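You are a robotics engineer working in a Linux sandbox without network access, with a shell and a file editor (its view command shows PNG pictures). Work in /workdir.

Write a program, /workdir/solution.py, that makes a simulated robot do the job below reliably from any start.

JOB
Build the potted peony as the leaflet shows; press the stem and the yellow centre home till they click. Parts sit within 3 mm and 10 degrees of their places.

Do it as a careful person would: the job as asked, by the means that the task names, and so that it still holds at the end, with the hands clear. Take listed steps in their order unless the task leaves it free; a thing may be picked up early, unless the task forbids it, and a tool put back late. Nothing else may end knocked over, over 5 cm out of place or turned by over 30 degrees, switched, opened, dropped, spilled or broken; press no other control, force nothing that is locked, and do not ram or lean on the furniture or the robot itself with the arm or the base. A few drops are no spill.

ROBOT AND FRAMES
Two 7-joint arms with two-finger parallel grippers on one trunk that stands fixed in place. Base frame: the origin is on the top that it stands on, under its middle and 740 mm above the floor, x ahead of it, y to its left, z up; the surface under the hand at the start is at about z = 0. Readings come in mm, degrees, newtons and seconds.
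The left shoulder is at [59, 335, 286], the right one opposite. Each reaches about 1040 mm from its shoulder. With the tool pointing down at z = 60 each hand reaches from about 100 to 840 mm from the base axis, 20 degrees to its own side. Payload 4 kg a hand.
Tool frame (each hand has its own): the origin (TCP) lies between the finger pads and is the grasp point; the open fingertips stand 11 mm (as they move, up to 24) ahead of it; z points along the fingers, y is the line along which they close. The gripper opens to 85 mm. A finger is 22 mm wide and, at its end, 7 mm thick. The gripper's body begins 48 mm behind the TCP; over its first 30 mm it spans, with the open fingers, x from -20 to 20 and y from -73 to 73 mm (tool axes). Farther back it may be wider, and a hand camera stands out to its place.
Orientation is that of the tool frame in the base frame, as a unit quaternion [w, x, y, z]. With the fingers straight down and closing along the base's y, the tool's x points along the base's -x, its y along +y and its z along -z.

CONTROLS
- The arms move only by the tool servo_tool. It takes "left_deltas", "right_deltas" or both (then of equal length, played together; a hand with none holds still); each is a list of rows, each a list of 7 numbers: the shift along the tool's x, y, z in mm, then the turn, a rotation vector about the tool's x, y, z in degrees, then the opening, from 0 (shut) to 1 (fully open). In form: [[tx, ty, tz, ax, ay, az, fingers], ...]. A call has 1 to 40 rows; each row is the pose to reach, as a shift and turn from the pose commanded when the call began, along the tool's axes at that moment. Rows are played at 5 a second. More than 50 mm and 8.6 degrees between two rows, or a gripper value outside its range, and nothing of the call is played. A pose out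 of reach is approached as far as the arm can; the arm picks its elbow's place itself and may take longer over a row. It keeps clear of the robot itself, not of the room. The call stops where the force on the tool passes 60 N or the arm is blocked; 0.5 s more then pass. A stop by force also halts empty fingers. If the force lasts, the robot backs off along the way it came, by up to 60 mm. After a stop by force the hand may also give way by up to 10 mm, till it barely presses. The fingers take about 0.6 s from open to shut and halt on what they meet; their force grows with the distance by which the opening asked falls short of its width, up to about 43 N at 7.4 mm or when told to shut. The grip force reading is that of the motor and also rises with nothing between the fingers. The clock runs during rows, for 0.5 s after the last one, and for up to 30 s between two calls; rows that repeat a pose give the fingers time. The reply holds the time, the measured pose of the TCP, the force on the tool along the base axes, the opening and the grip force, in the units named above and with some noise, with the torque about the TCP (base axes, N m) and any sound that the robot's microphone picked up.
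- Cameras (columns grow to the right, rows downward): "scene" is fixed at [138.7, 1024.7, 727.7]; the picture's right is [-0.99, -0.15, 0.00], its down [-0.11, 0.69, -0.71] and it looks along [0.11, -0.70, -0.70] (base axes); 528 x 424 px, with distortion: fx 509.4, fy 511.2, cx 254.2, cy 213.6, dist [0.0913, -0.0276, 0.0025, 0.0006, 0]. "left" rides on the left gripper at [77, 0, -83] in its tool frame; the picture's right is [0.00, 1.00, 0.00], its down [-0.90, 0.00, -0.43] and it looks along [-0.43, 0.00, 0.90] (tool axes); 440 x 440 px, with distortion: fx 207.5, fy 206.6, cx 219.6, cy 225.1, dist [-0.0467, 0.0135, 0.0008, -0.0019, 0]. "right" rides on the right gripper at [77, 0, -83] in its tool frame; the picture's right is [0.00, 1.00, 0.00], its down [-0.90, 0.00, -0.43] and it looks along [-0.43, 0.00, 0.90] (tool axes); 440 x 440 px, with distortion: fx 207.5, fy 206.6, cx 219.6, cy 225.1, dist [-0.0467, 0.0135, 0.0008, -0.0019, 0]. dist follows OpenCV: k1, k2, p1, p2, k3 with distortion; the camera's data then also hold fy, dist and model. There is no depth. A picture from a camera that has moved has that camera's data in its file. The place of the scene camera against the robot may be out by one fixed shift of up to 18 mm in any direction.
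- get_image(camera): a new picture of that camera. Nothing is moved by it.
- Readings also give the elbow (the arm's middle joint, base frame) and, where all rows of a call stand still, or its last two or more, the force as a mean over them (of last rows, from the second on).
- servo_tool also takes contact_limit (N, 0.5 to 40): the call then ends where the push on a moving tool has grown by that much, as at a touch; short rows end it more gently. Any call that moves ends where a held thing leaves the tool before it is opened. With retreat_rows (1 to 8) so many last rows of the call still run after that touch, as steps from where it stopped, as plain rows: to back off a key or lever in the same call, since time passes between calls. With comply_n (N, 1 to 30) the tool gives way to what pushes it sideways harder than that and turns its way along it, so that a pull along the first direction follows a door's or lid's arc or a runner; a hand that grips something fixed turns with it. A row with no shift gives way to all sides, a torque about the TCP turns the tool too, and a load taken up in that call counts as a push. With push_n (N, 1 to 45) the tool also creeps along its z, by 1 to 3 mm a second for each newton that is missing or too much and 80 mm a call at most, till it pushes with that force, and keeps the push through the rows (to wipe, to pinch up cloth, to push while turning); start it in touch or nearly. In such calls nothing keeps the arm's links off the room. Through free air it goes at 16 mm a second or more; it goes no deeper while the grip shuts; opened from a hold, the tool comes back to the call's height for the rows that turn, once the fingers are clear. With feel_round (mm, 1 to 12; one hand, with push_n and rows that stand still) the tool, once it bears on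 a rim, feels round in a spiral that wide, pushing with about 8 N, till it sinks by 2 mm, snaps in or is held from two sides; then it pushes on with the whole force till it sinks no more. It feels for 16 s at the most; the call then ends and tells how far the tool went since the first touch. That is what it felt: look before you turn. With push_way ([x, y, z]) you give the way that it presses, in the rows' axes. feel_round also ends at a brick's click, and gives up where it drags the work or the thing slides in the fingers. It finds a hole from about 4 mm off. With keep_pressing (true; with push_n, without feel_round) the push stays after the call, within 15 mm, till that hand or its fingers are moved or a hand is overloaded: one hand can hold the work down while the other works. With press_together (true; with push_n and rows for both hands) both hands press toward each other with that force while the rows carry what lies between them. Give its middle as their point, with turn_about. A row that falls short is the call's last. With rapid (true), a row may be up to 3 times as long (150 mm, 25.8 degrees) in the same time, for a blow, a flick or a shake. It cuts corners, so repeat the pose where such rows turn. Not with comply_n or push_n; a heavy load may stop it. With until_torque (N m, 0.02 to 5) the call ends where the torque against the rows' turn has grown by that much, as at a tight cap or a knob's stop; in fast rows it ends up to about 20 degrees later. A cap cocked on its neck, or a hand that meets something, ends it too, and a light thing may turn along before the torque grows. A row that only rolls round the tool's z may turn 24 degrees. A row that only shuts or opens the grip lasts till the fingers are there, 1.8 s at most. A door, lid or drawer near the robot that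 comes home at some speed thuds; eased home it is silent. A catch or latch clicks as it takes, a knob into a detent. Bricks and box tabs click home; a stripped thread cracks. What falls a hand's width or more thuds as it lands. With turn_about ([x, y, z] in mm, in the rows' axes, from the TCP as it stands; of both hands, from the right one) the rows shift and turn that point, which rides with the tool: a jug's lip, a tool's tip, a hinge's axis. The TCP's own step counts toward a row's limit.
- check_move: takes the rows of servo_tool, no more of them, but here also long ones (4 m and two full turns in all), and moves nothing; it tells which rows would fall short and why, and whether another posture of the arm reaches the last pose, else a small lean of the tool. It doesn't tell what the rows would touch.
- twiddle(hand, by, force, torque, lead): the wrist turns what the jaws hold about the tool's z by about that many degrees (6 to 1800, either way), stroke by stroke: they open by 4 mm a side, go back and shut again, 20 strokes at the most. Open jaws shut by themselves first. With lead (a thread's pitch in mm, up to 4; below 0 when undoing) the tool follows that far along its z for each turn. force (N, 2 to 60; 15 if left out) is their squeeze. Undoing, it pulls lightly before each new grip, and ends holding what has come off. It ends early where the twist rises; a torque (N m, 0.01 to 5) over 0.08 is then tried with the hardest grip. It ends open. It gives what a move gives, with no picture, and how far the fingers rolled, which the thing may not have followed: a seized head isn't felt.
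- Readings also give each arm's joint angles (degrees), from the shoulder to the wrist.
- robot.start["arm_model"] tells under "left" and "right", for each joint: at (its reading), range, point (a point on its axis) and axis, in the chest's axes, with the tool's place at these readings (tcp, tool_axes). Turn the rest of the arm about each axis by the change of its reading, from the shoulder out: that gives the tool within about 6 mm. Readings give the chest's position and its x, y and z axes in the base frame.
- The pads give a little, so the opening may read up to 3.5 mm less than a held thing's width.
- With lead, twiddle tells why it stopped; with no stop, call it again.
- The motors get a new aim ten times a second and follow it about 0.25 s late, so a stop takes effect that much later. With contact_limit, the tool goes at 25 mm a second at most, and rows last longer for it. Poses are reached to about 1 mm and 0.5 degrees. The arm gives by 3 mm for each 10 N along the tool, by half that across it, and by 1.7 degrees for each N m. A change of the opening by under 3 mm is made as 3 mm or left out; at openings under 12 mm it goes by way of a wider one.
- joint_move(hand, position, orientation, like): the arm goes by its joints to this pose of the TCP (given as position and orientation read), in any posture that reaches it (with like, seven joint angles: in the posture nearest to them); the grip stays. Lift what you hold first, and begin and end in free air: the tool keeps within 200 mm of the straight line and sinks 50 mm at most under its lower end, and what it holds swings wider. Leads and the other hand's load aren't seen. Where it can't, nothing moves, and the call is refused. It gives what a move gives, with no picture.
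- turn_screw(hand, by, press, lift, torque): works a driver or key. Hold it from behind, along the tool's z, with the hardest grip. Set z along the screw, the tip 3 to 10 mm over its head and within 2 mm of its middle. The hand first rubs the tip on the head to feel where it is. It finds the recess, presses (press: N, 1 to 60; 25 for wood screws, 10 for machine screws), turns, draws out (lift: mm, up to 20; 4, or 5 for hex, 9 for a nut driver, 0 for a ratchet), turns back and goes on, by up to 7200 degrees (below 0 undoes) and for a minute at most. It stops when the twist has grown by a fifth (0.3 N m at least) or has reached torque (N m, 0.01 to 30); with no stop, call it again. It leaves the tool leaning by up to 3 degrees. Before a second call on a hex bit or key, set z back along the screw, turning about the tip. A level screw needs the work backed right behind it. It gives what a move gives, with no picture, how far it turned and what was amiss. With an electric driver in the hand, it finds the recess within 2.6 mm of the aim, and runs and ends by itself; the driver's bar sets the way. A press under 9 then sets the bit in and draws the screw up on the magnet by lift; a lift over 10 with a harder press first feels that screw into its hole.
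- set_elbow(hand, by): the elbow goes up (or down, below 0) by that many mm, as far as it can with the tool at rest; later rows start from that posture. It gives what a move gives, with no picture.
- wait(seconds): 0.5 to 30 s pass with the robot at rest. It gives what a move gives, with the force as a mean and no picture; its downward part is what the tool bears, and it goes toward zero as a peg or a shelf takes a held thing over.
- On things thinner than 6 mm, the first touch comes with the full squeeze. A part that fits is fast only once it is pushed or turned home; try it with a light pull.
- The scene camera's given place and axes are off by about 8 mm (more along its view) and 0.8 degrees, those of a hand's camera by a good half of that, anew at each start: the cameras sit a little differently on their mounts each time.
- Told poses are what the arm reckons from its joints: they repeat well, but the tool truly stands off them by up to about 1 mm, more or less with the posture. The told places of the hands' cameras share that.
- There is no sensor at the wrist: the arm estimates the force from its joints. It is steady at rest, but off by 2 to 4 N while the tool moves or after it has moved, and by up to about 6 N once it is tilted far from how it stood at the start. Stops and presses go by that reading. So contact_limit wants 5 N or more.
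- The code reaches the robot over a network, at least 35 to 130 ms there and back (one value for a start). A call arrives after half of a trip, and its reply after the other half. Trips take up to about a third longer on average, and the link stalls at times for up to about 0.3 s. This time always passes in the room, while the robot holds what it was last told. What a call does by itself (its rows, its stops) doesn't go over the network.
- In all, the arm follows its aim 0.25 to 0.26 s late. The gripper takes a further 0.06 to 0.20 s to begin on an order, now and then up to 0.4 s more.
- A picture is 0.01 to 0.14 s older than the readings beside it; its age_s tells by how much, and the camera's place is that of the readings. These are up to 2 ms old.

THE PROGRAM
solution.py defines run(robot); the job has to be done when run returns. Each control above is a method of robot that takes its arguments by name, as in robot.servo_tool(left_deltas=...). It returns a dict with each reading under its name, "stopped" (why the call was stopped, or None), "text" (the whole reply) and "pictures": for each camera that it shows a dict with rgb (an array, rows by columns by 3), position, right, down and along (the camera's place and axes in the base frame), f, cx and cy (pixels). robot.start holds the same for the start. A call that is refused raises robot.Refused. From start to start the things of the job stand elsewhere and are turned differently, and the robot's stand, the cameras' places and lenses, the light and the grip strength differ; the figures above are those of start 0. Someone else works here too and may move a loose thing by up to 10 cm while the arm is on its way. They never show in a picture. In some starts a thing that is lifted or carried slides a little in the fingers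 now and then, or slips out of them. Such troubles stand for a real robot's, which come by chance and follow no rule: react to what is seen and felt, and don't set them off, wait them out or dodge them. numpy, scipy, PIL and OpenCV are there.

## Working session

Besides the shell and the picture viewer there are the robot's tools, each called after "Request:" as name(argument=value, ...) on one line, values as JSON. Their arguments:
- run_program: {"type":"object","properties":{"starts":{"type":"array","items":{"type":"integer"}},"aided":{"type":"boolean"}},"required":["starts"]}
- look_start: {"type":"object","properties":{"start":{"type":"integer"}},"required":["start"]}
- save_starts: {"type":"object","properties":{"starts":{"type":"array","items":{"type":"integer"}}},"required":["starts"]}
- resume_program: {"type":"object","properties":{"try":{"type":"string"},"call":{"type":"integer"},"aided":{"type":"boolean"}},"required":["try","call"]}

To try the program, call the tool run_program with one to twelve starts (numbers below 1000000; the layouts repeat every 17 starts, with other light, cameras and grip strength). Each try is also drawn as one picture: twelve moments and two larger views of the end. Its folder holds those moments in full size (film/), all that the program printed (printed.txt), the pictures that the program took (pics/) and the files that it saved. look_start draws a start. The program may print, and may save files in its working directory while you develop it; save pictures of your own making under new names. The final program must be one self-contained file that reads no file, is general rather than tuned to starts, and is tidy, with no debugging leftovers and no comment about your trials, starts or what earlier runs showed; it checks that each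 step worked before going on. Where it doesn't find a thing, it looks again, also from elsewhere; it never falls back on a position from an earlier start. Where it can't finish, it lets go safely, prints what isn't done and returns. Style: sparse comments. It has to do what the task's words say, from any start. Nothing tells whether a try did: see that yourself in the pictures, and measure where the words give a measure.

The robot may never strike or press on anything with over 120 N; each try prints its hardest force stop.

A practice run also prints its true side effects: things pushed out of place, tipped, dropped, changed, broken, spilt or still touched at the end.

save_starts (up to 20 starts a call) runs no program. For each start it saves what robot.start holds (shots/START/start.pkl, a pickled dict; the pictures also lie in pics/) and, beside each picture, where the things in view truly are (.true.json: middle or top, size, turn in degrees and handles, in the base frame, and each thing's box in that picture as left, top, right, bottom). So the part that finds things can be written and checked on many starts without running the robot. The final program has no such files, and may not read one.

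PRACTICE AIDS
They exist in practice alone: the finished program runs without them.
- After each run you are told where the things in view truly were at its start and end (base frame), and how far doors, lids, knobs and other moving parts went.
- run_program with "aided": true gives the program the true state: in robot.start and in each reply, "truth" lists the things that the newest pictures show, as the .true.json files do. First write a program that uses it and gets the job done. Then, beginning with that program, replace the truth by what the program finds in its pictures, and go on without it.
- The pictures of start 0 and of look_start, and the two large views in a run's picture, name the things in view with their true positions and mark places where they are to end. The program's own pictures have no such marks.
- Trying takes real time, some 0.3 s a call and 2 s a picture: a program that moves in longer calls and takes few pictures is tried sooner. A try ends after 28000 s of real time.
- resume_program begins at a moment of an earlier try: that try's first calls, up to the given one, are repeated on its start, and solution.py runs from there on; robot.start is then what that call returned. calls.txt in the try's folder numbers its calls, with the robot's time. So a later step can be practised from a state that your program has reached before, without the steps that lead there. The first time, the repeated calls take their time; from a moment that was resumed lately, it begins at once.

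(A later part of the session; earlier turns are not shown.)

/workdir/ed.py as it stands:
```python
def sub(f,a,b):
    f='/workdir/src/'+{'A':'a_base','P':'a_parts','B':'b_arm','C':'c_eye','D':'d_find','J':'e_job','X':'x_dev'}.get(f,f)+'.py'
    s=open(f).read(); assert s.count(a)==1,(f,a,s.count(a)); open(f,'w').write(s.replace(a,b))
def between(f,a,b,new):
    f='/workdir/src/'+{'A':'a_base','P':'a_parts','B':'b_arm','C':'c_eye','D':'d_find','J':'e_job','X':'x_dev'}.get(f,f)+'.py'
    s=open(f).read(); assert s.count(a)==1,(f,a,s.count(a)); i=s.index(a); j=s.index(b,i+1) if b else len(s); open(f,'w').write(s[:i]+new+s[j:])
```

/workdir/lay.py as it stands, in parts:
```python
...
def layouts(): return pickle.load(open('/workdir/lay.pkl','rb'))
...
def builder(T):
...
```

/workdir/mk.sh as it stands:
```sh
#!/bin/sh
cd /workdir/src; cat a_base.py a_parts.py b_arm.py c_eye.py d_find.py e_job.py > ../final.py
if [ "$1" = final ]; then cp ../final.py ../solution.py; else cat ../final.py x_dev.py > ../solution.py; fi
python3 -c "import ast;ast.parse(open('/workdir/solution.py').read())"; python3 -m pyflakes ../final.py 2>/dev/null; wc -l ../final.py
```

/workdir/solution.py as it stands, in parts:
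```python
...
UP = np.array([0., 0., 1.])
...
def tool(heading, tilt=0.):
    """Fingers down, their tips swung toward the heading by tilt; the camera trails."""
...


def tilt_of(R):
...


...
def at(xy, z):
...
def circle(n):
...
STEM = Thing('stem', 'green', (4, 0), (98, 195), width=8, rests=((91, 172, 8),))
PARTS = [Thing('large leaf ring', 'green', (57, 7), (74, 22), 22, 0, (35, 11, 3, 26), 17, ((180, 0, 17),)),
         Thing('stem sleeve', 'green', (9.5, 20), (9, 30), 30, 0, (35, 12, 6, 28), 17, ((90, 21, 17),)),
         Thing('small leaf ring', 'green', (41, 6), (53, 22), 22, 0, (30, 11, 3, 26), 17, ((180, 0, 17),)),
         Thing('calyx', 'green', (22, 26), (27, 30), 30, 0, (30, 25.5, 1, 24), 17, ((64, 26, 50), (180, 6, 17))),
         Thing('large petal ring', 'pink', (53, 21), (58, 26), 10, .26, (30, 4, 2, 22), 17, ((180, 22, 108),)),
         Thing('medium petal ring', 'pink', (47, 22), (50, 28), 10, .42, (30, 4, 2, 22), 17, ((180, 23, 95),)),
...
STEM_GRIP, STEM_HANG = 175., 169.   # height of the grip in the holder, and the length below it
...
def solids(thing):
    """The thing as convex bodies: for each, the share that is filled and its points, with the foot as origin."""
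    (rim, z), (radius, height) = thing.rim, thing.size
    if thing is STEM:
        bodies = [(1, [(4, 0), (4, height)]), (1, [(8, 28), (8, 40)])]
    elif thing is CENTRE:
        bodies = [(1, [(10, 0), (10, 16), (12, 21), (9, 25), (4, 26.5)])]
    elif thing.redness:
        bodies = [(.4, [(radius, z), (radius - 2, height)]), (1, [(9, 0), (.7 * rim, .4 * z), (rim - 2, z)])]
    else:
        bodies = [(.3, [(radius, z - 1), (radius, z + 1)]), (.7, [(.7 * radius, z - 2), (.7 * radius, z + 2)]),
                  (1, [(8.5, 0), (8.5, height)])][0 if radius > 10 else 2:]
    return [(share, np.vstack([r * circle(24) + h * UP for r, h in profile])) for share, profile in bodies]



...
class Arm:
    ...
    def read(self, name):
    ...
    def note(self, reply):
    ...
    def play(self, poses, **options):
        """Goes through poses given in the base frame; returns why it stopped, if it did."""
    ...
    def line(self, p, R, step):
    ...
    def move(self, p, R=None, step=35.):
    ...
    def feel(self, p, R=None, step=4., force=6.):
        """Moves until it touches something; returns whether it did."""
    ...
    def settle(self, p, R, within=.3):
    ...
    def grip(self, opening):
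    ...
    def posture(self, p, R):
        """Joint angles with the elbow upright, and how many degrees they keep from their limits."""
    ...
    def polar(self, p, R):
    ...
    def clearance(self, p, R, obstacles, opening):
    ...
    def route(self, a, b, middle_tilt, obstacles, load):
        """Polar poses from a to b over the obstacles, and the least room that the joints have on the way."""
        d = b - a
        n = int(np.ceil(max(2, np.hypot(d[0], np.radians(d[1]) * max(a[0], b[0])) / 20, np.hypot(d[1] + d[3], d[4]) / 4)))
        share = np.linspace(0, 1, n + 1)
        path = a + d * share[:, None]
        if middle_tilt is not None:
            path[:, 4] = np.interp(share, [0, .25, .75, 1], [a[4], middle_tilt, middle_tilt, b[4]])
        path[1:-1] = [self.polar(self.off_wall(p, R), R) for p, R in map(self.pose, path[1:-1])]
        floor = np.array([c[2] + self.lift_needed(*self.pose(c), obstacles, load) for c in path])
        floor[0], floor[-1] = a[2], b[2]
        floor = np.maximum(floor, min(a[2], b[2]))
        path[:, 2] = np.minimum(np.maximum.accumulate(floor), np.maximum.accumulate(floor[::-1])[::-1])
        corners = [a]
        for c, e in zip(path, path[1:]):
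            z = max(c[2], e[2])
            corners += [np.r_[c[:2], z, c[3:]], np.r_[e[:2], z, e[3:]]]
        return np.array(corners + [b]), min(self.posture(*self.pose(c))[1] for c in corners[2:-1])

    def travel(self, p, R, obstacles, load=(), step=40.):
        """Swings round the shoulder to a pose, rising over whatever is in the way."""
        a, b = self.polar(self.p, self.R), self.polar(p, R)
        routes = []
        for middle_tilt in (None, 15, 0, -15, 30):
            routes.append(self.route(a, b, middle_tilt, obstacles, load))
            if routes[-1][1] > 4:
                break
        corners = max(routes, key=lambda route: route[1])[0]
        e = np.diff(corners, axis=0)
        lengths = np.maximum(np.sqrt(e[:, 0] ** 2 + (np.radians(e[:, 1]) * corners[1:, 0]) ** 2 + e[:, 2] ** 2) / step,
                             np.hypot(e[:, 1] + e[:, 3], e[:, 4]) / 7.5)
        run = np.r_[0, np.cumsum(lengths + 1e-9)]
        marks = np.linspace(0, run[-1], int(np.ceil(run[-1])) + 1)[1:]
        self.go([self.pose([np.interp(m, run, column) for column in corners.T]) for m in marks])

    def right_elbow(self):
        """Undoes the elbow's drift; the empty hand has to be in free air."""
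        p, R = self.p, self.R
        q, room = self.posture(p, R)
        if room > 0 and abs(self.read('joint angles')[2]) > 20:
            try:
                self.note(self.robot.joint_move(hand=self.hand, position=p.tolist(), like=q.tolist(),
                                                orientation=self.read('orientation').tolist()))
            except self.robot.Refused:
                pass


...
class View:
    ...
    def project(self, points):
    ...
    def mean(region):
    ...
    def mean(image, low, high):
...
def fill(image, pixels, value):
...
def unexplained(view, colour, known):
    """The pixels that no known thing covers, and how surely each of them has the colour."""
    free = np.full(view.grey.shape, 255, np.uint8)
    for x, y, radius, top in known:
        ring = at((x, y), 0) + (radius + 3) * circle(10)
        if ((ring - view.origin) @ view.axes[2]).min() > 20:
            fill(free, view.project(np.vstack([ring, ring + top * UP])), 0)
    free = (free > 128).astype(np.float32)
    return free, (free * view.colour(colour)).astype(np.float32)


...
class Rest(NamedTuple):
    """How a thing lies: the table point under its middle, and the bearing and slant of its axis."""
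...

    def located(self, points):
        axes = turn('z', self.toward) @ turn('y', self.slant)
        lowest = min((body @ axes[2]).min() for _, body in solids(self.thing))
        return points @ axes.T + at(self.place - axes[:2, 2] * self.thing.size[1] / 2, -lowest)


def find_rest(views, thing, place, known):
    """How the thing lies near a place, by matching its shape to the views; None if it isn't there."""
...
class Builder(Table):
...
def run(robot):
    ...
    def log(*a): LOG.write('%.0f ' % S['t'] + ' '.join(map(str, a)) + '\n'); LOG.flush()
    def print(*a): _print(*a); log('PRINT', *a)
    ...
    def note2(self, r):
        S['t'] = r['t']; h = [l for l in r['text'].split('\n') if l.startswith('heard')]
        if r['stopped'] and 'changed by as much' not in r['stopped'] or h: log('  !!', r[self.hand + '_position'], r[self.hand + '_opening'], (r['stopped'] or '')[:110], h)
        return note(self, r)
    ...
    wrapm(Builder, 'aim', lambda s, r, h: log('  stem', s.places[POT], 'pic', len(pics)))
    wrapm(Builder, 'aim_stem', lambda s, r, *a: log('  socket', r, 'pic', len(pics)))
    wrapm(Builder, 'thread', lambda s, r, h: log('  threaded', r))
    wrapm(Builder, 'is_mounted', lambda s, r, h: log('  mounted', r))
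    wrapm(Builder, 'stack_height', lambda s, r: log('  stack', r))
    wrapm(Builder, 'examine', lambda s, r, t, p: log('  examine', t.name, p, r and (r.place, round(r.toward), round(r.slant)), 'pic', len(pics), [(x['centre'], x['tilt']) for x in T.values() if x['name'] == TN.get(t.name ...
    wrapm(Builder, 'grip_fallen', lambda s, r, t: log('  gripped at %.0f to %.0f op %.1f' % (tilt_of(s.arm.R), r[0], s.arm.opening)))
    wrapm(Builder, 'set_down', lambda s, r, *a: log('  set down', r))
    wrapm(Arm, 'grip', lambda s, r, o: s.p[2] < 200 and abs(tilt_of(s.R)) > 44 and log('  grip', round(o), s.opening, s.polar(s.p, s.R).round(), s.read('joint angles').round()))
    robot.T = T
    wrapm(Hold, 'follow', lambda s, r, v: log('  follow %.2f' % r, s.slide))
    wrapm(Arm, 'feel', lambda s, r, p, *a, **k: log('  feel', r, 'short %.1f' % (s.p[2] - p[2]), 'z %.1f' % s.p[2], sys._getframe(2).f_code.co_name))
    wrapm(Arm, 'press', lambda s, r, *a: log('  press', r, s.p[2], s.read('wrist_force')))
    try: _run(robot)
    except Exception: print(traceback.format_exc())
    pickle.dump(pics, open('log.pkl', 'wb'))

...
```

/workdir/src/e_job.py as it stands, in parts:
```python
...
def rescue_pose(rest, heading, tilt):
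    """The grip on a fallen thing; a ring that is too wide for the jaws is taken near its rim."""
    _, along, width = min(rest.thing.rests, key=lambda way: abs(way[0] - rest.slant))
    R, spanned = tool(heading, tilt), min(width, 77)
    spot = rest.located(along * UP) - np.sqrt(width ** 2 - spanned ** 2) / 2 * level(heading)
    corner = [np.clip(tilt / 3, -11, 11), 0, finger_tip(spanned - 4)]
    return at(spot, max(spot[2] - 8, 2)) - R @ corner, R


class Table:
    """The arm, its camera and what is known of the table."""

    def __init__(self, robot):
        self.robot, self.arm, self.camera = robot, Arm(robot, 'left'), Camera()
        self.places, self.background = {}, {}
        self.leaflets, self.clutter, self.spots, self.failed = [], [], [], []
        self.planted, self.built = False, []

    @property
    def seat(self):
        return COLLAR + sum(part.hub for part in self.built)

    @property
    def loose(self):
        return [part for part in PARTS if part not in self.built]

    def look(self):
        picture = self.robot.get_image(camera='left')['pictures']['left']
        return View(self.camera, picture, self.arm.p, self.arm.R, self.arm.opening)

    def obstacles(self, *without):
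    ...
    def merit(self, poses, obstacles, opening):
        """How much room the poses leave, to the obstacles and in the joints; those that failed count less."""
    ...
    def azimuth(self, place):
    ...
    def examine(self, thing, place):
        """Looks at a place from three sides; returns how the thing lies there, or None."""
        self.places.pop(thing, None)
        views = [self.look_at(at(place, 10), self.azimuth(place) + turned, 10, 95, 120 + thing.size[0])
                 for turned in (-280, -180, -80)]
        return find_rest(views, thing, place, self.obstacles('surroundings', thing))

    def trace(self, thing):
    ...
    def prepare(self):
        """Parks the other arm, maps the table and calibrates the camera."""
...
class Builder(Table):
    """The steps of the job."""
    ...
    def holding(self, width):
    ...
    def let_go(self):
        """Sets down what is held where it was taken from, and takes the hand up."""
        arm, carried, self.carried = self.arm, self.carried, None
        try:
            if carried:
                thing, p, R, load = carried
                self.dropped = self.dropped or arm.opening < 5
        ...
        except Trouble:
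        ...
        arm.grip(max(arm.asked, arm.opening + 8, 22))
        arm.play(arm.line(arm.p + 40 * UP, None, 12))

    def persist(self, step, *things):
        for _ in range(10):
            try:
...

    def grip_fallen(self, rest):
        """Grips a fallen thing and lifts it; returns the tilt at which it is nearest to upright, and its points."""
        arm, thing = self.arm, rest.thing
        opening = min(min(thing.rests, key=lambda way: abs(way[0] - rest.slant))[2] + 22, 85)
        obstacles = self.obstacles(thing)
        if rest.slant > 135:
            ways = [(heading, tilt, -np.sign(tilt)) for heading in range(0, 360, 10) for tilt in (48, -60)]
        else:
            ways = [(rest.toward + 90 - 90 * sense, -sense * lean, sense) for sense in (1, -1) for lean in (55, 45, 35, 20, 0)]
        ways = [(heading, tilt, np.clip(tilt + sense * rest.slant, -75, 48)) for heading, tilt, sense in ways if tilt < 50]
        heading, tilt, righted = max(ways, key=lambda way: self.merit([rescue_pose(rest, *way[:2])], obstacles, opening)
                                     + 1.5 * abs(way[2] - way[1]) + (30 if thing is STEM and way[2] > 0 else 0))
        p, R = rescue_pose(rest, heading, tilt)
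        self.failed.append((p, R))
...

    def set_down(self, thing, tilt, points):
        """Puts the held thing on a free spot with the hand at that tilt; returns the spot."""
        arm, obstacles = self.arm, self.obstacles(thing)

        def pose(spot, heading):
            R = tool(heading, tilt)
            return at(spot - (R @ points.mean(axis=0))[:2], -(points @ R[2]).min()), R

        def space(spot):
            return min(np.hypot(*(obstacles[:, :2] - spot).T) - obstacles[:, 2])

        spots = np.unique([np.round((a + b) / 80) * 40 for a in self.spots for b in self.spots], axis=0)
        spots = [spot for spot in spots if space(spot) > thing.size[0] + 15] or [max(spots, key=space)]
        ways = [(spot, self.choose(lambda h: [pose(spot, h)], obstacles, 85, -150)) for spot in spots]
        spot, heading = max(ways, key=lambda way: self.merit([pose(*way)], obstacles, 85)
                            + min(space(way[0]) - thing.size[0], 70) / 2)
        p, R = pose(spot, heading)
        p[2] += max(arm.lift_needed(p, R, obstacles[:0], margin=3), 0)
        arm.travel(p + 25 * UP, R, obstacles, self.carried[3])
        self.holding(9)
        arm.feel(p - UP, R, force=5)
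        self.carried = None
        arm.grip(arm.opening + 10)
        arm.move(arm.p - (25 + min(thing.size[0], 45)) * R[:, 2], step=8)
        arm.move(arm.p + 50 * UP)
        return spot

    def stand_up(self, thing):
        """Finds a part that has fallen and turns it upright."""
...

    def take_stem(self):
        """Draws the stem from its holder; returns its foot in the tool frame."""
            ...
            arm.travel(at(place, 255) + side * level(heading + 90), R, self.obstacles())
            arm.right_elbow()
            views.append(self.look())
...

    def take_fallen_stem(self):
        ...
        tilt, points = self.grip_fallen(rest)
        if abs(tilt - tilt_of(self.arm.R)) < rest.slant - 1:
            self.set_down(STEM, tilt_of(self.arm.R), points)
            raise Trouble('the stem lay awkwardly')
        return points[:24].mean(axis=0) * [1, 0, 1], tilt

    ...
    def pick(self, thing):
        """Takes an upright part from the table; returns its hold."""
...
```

View /workdir/v/a.png

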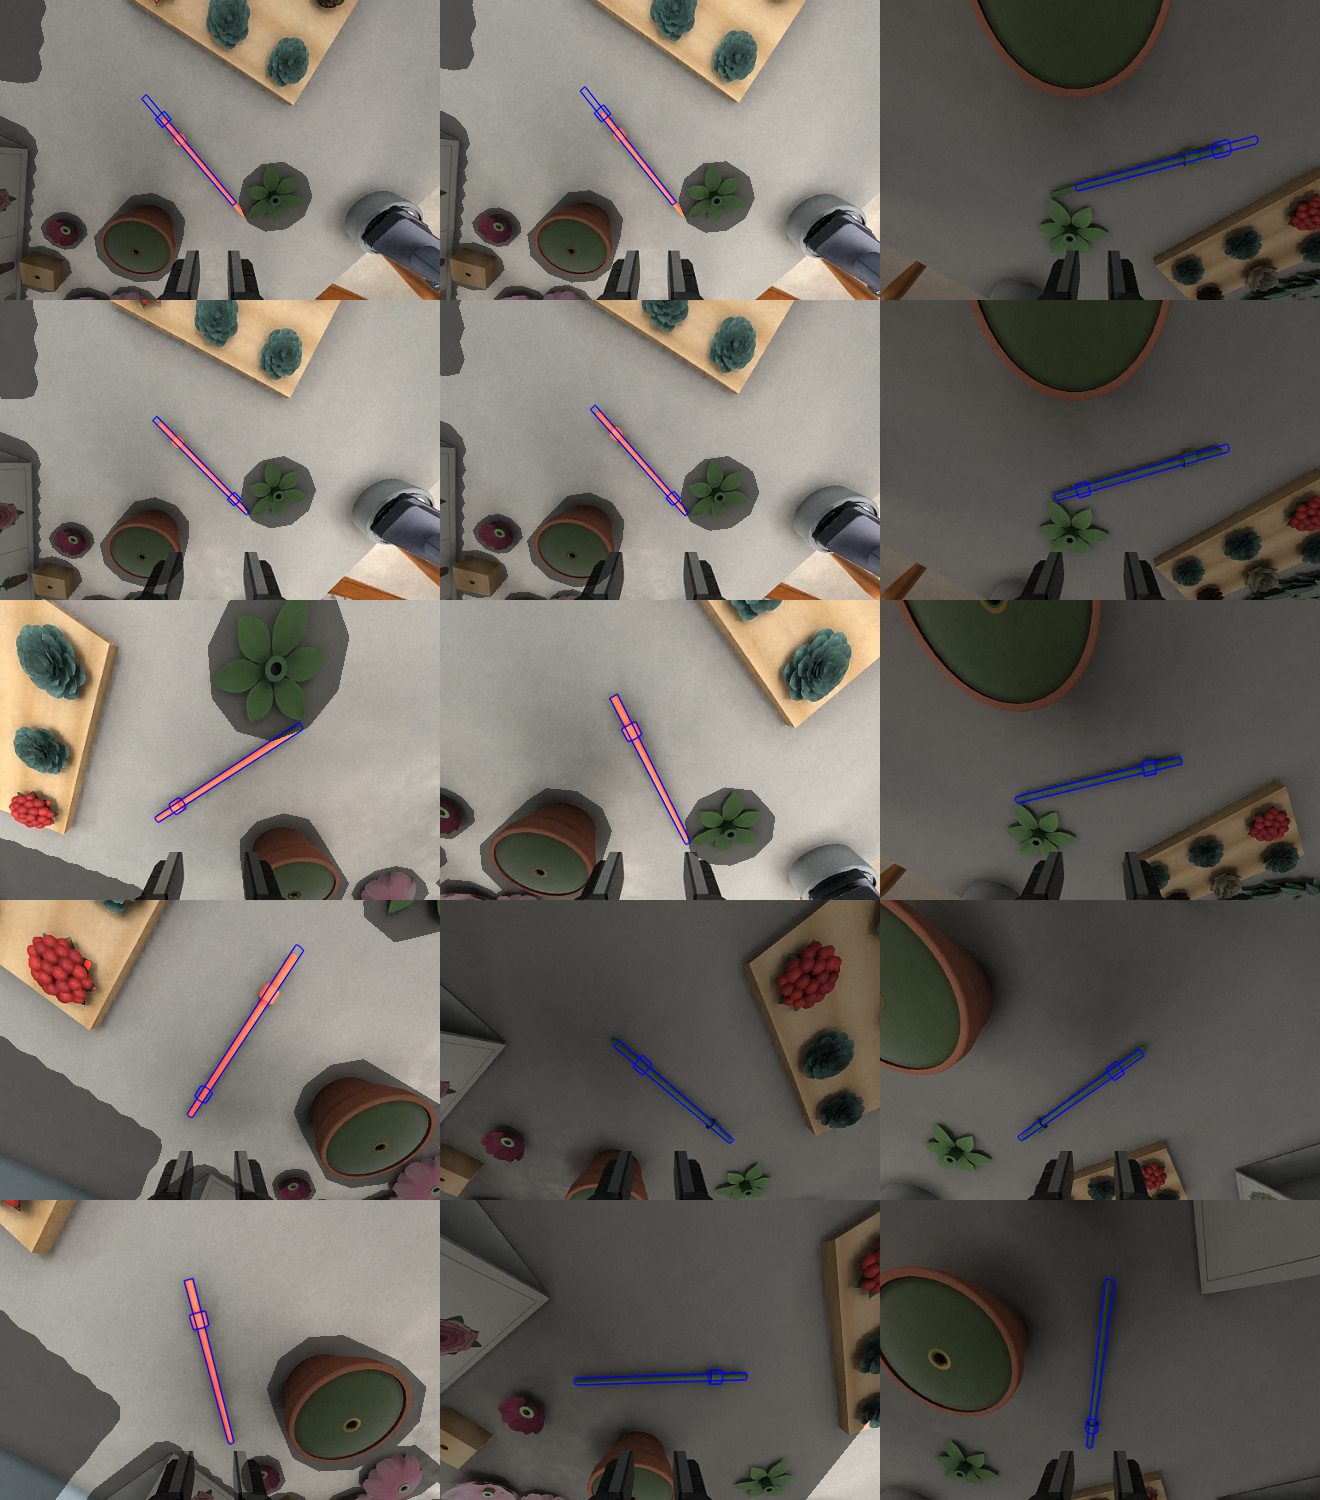

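```bash
cd /workdir && cat > t.py <<'E'
from ed import *
sub('D','''        ring = at((x, y), 0) + (radius + 3) * circle(10)
        if ((ring - view.origin) @ view.axes[2]).min() > 20:
            fill(free, view.project(np.vstack([ring, ring + top * UP])), 0)
''','''        rings = np.vstack([at((x, y), z) + (radius + 3) * circle(10) for z in (0, top)])
        if ((rings - view.origin) @ view.axes[2]).min() > 40:
            fill(free, view.project(rings), 0)
''')
sub('P',"bodies = [(1, [(4, 0), (4, height)]), (1, [(8, 28), (8, 40)])]","bodies = [(1, [(4, h) for h in np.linspace(0, height, 6)]), (1, [(8, 28), (8, 40)])]")
between('B','        d = b - a\n','        path[1:-1] = ','''        stops = [a, b] if middle_tilt is None else [a, np.r_[a[:4], middle_tilt], np.r_[b[:4], middle_tilt], b]
        path = [a]
        for c, d in zip(stops, np.diff(stops, axis=0)):
            n = max(np.hypot(d[0], np.radians(d[1]) * max(a[0], b[0])) / 20, np.hypot(d[1] + d[3], d[4]) / 4)
            path += list(c + d * np.linspace(0, 1, max(int(n), 1) + 2)[1:, None])
        path = np.array(path)
''')
sub('B','for middle_tilt in (None, 15, 0, -15, 30):','for middle_tilt in (None, 15, 0, 30):')
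between('B','    def right_elbow(self):',None,'''    def untwist(self, R=None):
        """Takes the empty hand, in free air, back to the posture with the elbow upright if it has left that."""
        joints, (upright, _) = self.read('joint angles'), self.posture(self.p, self.R)
        R = self.R if R is None else R
        q, room = self.posture(self.p, R)
        if room > 0 and (upright is None or abs(joints[2]) > 20 or np.abs(joints - upright).max() > 60):
            try:
                self.note(self.robot.joint_move(hand=self.hand, position=self.p.tolist(), like=q.tolist(),
                                                orientation=np.roll(Rotation.from_matrix(R).as_quat(), 1).tolist()))
            except self.robot.Refused:
                pass
''')
s=open('src/e_job.py').read().replace('right_elbow','untwist'); open('src/e_job.py','w').write(s)
sub('J','''        return find_rest(views, thing, place, self.obstacles('surroundings', thing))
''','''        rest = find_rest(views, thing, place, self.obstacles('surroundings', thing))
        return rest and find_rest(views, thing, rest.place, self.obstacles('surroundings', thing))
''')
sub('J','''        arm.play(arm.line(arm.p + 40 * UP, None, 12))
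''','''        arm.play(arm.line(arm.p + 40 * UP, None, 12))
        if not arm.play(arm.line(at(arm.p, max(arm.p[2], 350)), None, 35)):
            arm.untwist(tool(self.azimuth(arm.p) - 180))
''')
between('J','    def grip_fallen(self, rest):','        p, R = rescue_pose(rest, heading, tilt)','''    def grip_fallen(self, rest):
        """Lifts a fallen thing; returns the tilt that rights it (or, if it lies awkwardly, keeps it so) and its points."""
        arm, thing = self.arm, rest.thing
        opening = min(rest.way[2] + 22, 85)
        obstacles = self.obstacles(thing)
        headings = range(0, 360, 10) if rest.slant > 135 else [rest.toward + 180]
        ways = [(heading, tilt, max(tilt - rest.slant, -58)) for heading in headings for tilt in (47, 40, 33)]
        ways += [(rest.toward + turned, 0, 0) for turned in (0, 180)]
        heading, tilt, righted = max(ways, key=lambda way: self.merit([rescue_pose(rest, *way[:2])], obstacles, opening) + way[1])
''')
sub('J',"""    _, along, width = min(rest.thing.rests, key=lambda way: abs(way[0] - rest.slant))
""","""    _, along, width = rest.way
""")
sub('D','''    def located(self, points):''','''    @property
    def way(self):
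        return min(self.thing.rests, key=lambda way: abs(way[0] - self.slant))

    def located(self, points):''')
between('J','    def set_down(self, thing, tilt, points):','    def stand_up','''    def set_down(self, thing, tilt, points):
        """Puts the held thing on a free spot with the hand at that tilt; returns the spot."""
        arm, obstacles = self.arm, self.obstacles(thing)

        def pose(spot, turned):
            R = tool(self.azimuth(spot) + turned, tilt)
            return at(spot - (R @ points.mean(axis=0))[:2], -(points @ R[2]).min()), R

        def worth(way):
            p, R = pose(*way)
            gaps = np.linalg.norm((points[::4] @ R.T + p)[:, None, :2] - obstacles[:, :2], axis=2) - obstacles[:, 2]
            return self.merit([(p, R)], obstacles, 85) + min(gaps.min(), 60) / 2 + 5 * min(gaps.min() - 15, 0)

        spots = np.unique([np.round((a + b) / 60) * 30 for a in self.spots for b in self.spots], axis=0)
        spot, turned = max(((spot, turned) for spot in spots for turned in (-280, -260, -100, -80)), key=worth)
        p, R = pose(spot, turned)
        arm.travel(p + 25 * UP, R, obstacles, self.carried[3])
        arm.settle(p + 20 * UP, R)
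        self.holding(9)
        arm.feel(p - UP, R, force=5)
        self.carried = None
        arm.grip(arm.opening + 10)
        arm.move(arm.p - (25 + thing.size[0]) * R[:, 2], step=8)
        arm.move(arm.p + 50 * UP)
        return spot

''')
sub('J','''        if abs(tilt - tilt_of(self.arm.R)) < rest.slant - 1:
            self.set_down(STEM, tilt_of(self.arm.R), points)
''','''        if tilt == 0:
            self.set_down(STEM, tilt, points)
''')
sub('X',"if r['stopped'] and 'changed","if 'short' in r['text'] or 'reach' in r['text']: log('  ??', [l[:150] for l in r['text'].split('\\n') if 'short' in l or 'reach' in l])\n        if r['stopped'] and 'changed")
sub('X',"    robot.T = T\n","    robot.T = T\n    jm = robot.joint_move\n    def jm2(**k):\n        log('  joint_move', np.array(k['like']), np.array(k['position'])); r = jm(**k); log('   ->', r['left_joint angles']); return r\n    robot.joint_move = jm2\n")
sub('X',"s.p[2] < 200 and abs(tilt_of(s.R)) > 44","s.p[2] < 200 and not -5 < tilt_of(s.R) < 36")
E
python3 t.py && cat > src/x_drop.py <<'E'

TN={'stem':'flower stem','stem sleeve':'green stem sleeve','calyx':'green calyx','yellow centre':'yellow flower centre'}
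def _build(self):
    self.prepare(); arm = self.arm
    for k, thing in [(k, (PARTS + [STEM])[k]) for k in WHICH]:
      try:
        if thing is STEM:
            self.take_stem(); pts = np.vstack([b for _, b in solids(thing)]) * [1, 1, -1] + [0, 0, STEM_HANG]; tilt = -58
        else:
            g = thing.grasp
            if thing.size[0] > 28: thing2 = thing._replace(grasp=(46,) + g[1:]); self.places[thing2] = self.places.pop(thing); PARTS[k] = thing = thing2
            hold = self.pick(thing)
            axes = np.array([np.cross([0, 1, 0], hold.upright), [0, 1, 0], hold.upright])
            pts = np.vstack([b for _, b in solids(thing)]) @ axes + hold.start
            tilt = hold.tilt - (75 if k in (1, 8) else 64 if k == 3 else 106)
        self.set_down(thing, tilt, pts)
        self.places.pop(thing, None); self.dropped = True
        if thing is STEM: self.persist(self.plant)
        else: self.persist(self.stand_up, thing)
      except (Trouble, Unfinished) as t: print(thing.name, t); self.let_go()
Builder.build = _build
E
./mk.sh && cat src/x_drop.py >> solution.py && echo "WHICH=[1,3,8,2,0,9]" >> solution.py
cat > w14.py <<'E'
from lay import *
import time
np.set_printoptions(precision=0,suppress=True,linewidth=220)
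L=layouts()
class Done(Exception): pass
for n in range(17):
    out=[]
    for thing,tilt in ((PARTS[1],-43),(PARTS[0],-58),(STEM,0)):
        b=builder(L[n]); a=b.arm
        rest=Rest(thing,np.array([300.,300]),0,thing.rests[0][0])
        p,R=rescue_pose(rest,180,47 if thing is not STEM else 0); pts=(rest.located(np.vstack([x for _,x in solids(thing)]))-p)@R
        b.carried=(thing,p,R,[])
        def tr(p,R,o,l): out.append((a.polar(p-25*UP,R).round().astype(int).tolist(),round(a.posture(p-25*UP,R)[1]),round(a.clearance(p-25*UP,R,o,85)),round((np.linalg.norm((pts@R.T+p)[:,None,:2]-o[:,:2],axis=2)-o[:,2]).min()))); raise Done
        a.travel=tr; t0=time.time()
        try: b.set_down(thing,tilt,pts)
        except Done: pass
    print(n,*out,'%.1f'%(time.time()-t0))
E
python3 w14.py
```

```text
1453 ../final.py
0 ([395, -35, 31, -77, -43], 5, 41, 36) ([451, 46, 75, -283, -58], 9, 98, 59) ([346, 56, 26, -115, 0], 29, 23, 33) 0.1
1 ([430, -36, 31, -98, -43], 7, 26, 62) ([475, 30, 75, -283, -58], 12, 95, 61) ([402, 41, 26, -113, 0], 43, 28, 15) 0.1
2 ([453, -39, 31, -78, -43], 11, 39, 107) ([455, -40, 75, -77, -58], 10, 62, 62) ([350, -37, 26, -245, 0], 30, 48, 31) 0.1
3 ([385, -42, 31, -283, -43], 4, 36, 103) ([474, 43, 75, -283, -58], 12, 48, 32) ([306, 66, 26, -117, 0], 19, 39, 24) 0.1
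4 ([407, -44, 31, -78, -43], 6, 46, 76) ([497, 41, 75, -283, -58], 15, 72, 56) ([411, -43, 26, -267, 0], 46, 39, 51) 0.1
5 ([573, -53, 31, -98, -43], 27, 31, 95) ([395, 26, 75, -284, -58], 3, 84, 47) ([352, -42, 26, -115, 0], 31, 18, 16) 0.1
6 ([407, -50, 31, -78, -43], 6, 24, 59) ([451, 46, 75, -283, -58], 9, 101, 59) ([346, -46, 26, -265, 0], 29, 42, 41) 0.1
7 ([398, -79, 31, -282, -43], 5, 26, 74) ([479, -68, 75, -283, -58], 13, 39, 29) ([362, -12, 26, -114, 0], 33, 26, 39) 0.1
8 ([395, 60, 31, -283, -43], 5, 10, 28) ([472, 48, 75, -283, -58], 12, 113, 76) ([346, -56, 26, -245, 0], 29, 18, 22) 0.1
9 ([449, -50, 31, -78, -43], 11, 32, 65) ([448, 32, 75, -283, -58], 9, 95, 55) ([306, 58, 26, -117, 0], 19, 32, 19) 0.1
10 ([412, 56, 31, -282, -43], 6, 18, 48) ([474, 43, 75, -283, -58], 12, 80, 55) ([338, -53, 26, -265, 0], 27, 30, 78) 0.1
11 ([411, 20, 31, -282, -43], 6, 24, 49) ([472, 48, 75, -283, -58], 12, 110, 75) ([433, 29, 26, -112, 0], 51, 26, 20) 0.1
12 ([466, -52, 31, -98, -43], 12, 23, 34) ([474, -53, 75, -77, -58], 12, 31, 18) ([312, 49, 26, -117, 0], 20, 32, 25) 0.1
13 ([365, -51, 31, -77, -43], 1, 56, 84) ([474, 43, 75, -283, -58], 12, 95, 57) ([357, -63, 26, -266, 0], 32, 26, 57) 0.1
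14 ([393, -25, 31, -77, -43], 4, 16, 63) ([432, -54, 75, -77, -58], 7, 31, 29) ([369, -52, 26, -246, 0], 35, 27, 40) 0.1
15 ([365, -44, 31, -77, -43], 1, 30, 50) ([406, 17, 75, -284, -58], 4, 70, 27) ([336, -44, 26, -245, 0], 27, 36, 21) 0.1
16 ([395, 35, 31, -283, -43], 5, 13, 41) ([472, 48, 75, -283, -58], 12, 70, 59) ([330, 100, 26, -116, 0], 25, 31, 38) 0.1
```

Request:
run_program(starts=[38,43], aided=true)

```text
start 38: the program ran to its end; ended at 1064 s after 632 calls; force stops 0; side effects: none; picture: runs/018_start38/film.png
truly, at the start (base frame, mm): mossy clay pot middle [340.0, 199.0, 41.0], turned -91.0 degrees; large leaf ring middle [441.0, 616.0, 11.0], turned -173.0 degrees; green stem sleeve middle [193.0, 484.0, 15.0], turned -36.0 degrees; small leaf ring middle [183.0, 56.0, 11.0], turned 73.0 degrees; green calyx middle [294.0, 493.0, 15.0], turned 81.0 degrees; large petal ring middle [526.0, 66.0, 13.0], turned 77.0 degrees; medium petal ring middle [280.0, 372.0, 14.0], turned 51.0 degrees; small petal ring middle [280.0, 612.0, 14.0], turned -50.0 degrees; tiny petal ring middle [162.0, 602.0, 12.0], turned 25.0 degrees; flower stem middle [498.0, 398.0, 104.0], turned -83.0 degrees; yellow flower centre middle [399.0, 403.0, 13.0], turned 3.0 degrees; teal succulent middle [350.0, -97.0, 25.0], turned -16.0 degrees; red berry cluster middle [428.0, -97.0, 26.0], turned 58.0 degrees; drilled block middle [498.0, 398.0, 17.0], turned -83.0 degrees; teal succulent middle [272.0, -97.0, 25.0], turned -90.0 degrees; peony leaflet middle [644.0, 370.0, 133.0], turned -90.0 degrees
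truly, at the end (base frame, mm): 
Again: the stem lay awkwardly
Again: the stem lay awkwardly
Again: the stem lay awkwardly
Again: the stem lay awkwardly
The peony is built.

start 43: the program ran to its end; ended at 1404 s after 855 calls; force stops 0; side effects: py leaves large on the floor; picture: runs/018_start43/film.png
truly, at the start (base frame, mm): mossy clay pot middle [397.0, 246.0, 41.0], turned 46.0 degrees; large leaf ring middle [440.0, 536.0, 11.0], turned -169.0 degrees; green stem sleeve middle [391.0, -7.0, 15.0], turned -95.0 degrees; small leaf ring middle [230.0, -65.0, 11.0], turned 110.0 degrees; green calyx middle [229.0, 481.0, 15.0], turned -37.0 degrees; large petal ring middle [463.0, 81.0, 13.0], turned -84.0 degrees; medium petal ring middle [168.0, 90.0, 14.0], turned -127.0 degrees; small petal ring middle [114.0, 508.0, 14.0], turned -112.0 degrees; tiny petal ring middle [257.0, 315.0, 12.0], turned -74.0 degrees; flower stem middle [358.0, 397.0, 104.0], turned -99.0 degrees; yellow flower centre middle [257.0, 203.0, 13.0], turned 39.0 degrees; teal succulent middle [350.0, -197.0, 25.0], turned -16.0 degrees; red berry cluster middle [428.0, -197.0, 26.0], turned 58.0 degrees; drilled block middle [358.0, 397.0, 17.0], turned -99.0 degrees; teal succulent middle [272.0, -197.0, 25.0], turned -90.0 degrees; peony leaflet middle [644.0, 270.0, 133.0], turned -90.0 degrees
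truly, at the end (base frame, mm): mossy clay pot middle [397.0, 246.0, 41.0], turned 46.0 degrees; green stem sleeve middle [391.0, 1.0, 15.0], turned 168.0 degrees; small leaf ring middle [274.0, -63.0, 11.0], turned -40.0 degrees; green calyx middle [328.0, 90.0, 15.0], turned 68.0 degrees; large petal ring middle [463.0, 81.0, 13.0], turned -84.0 degrees; medium petal ring middle [168.0, 90.0, 14.0], turned -127.0 degrees; small petal ring middle [114.0, 508.0, 14.0], turned -112.0 degrees; tiny petal ring middle [257.0, 315.0, 12.0], turned -74.0 degrees; flower stem middle [397.0, 246.0, 152.0], turned 52.0 degrees; yellow flower centre middle [308.0, -21.0, 13.0], turned 106.0 degrees; wreath ring middle [385.0, -491.0, 13.0], turned -90.0 degrees; drilled board middle [350.0, -745.0, 9.0], turned -90.0 degrees; peony leaflet middle [644.0, 270.0, 133.0], turned -90.0 degrees; drilled block middle [357.0, 397.0, 17.0], turned -99.0 degrees
Again: stopped in row 10 (left hand): the arm was blocked (upper arm on something outside); the commanded pose is now the measured one
Again: stopped in row 12 (left hand): the arm was blocked (upper arm on something outside); the commanded pose is now the measured one
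Again: the large leaf ring is not to be seen
Again: the large leaf ring is not to be seen
Again: the large leaf ring is not to be seen
Again: the large leaf ring is not to be seen
Again: the large leaf ring is not to be seen
Again: the large leaf ring is not to be seen
Again: the large leaf ring is not to be seen
Again: the large leaf ring is not to be seen
Again: the large leaf ring is not to be seen
Again: the large leaf ring is not to be seen
large leaf ring a step keeps failing
The peony is built.
```

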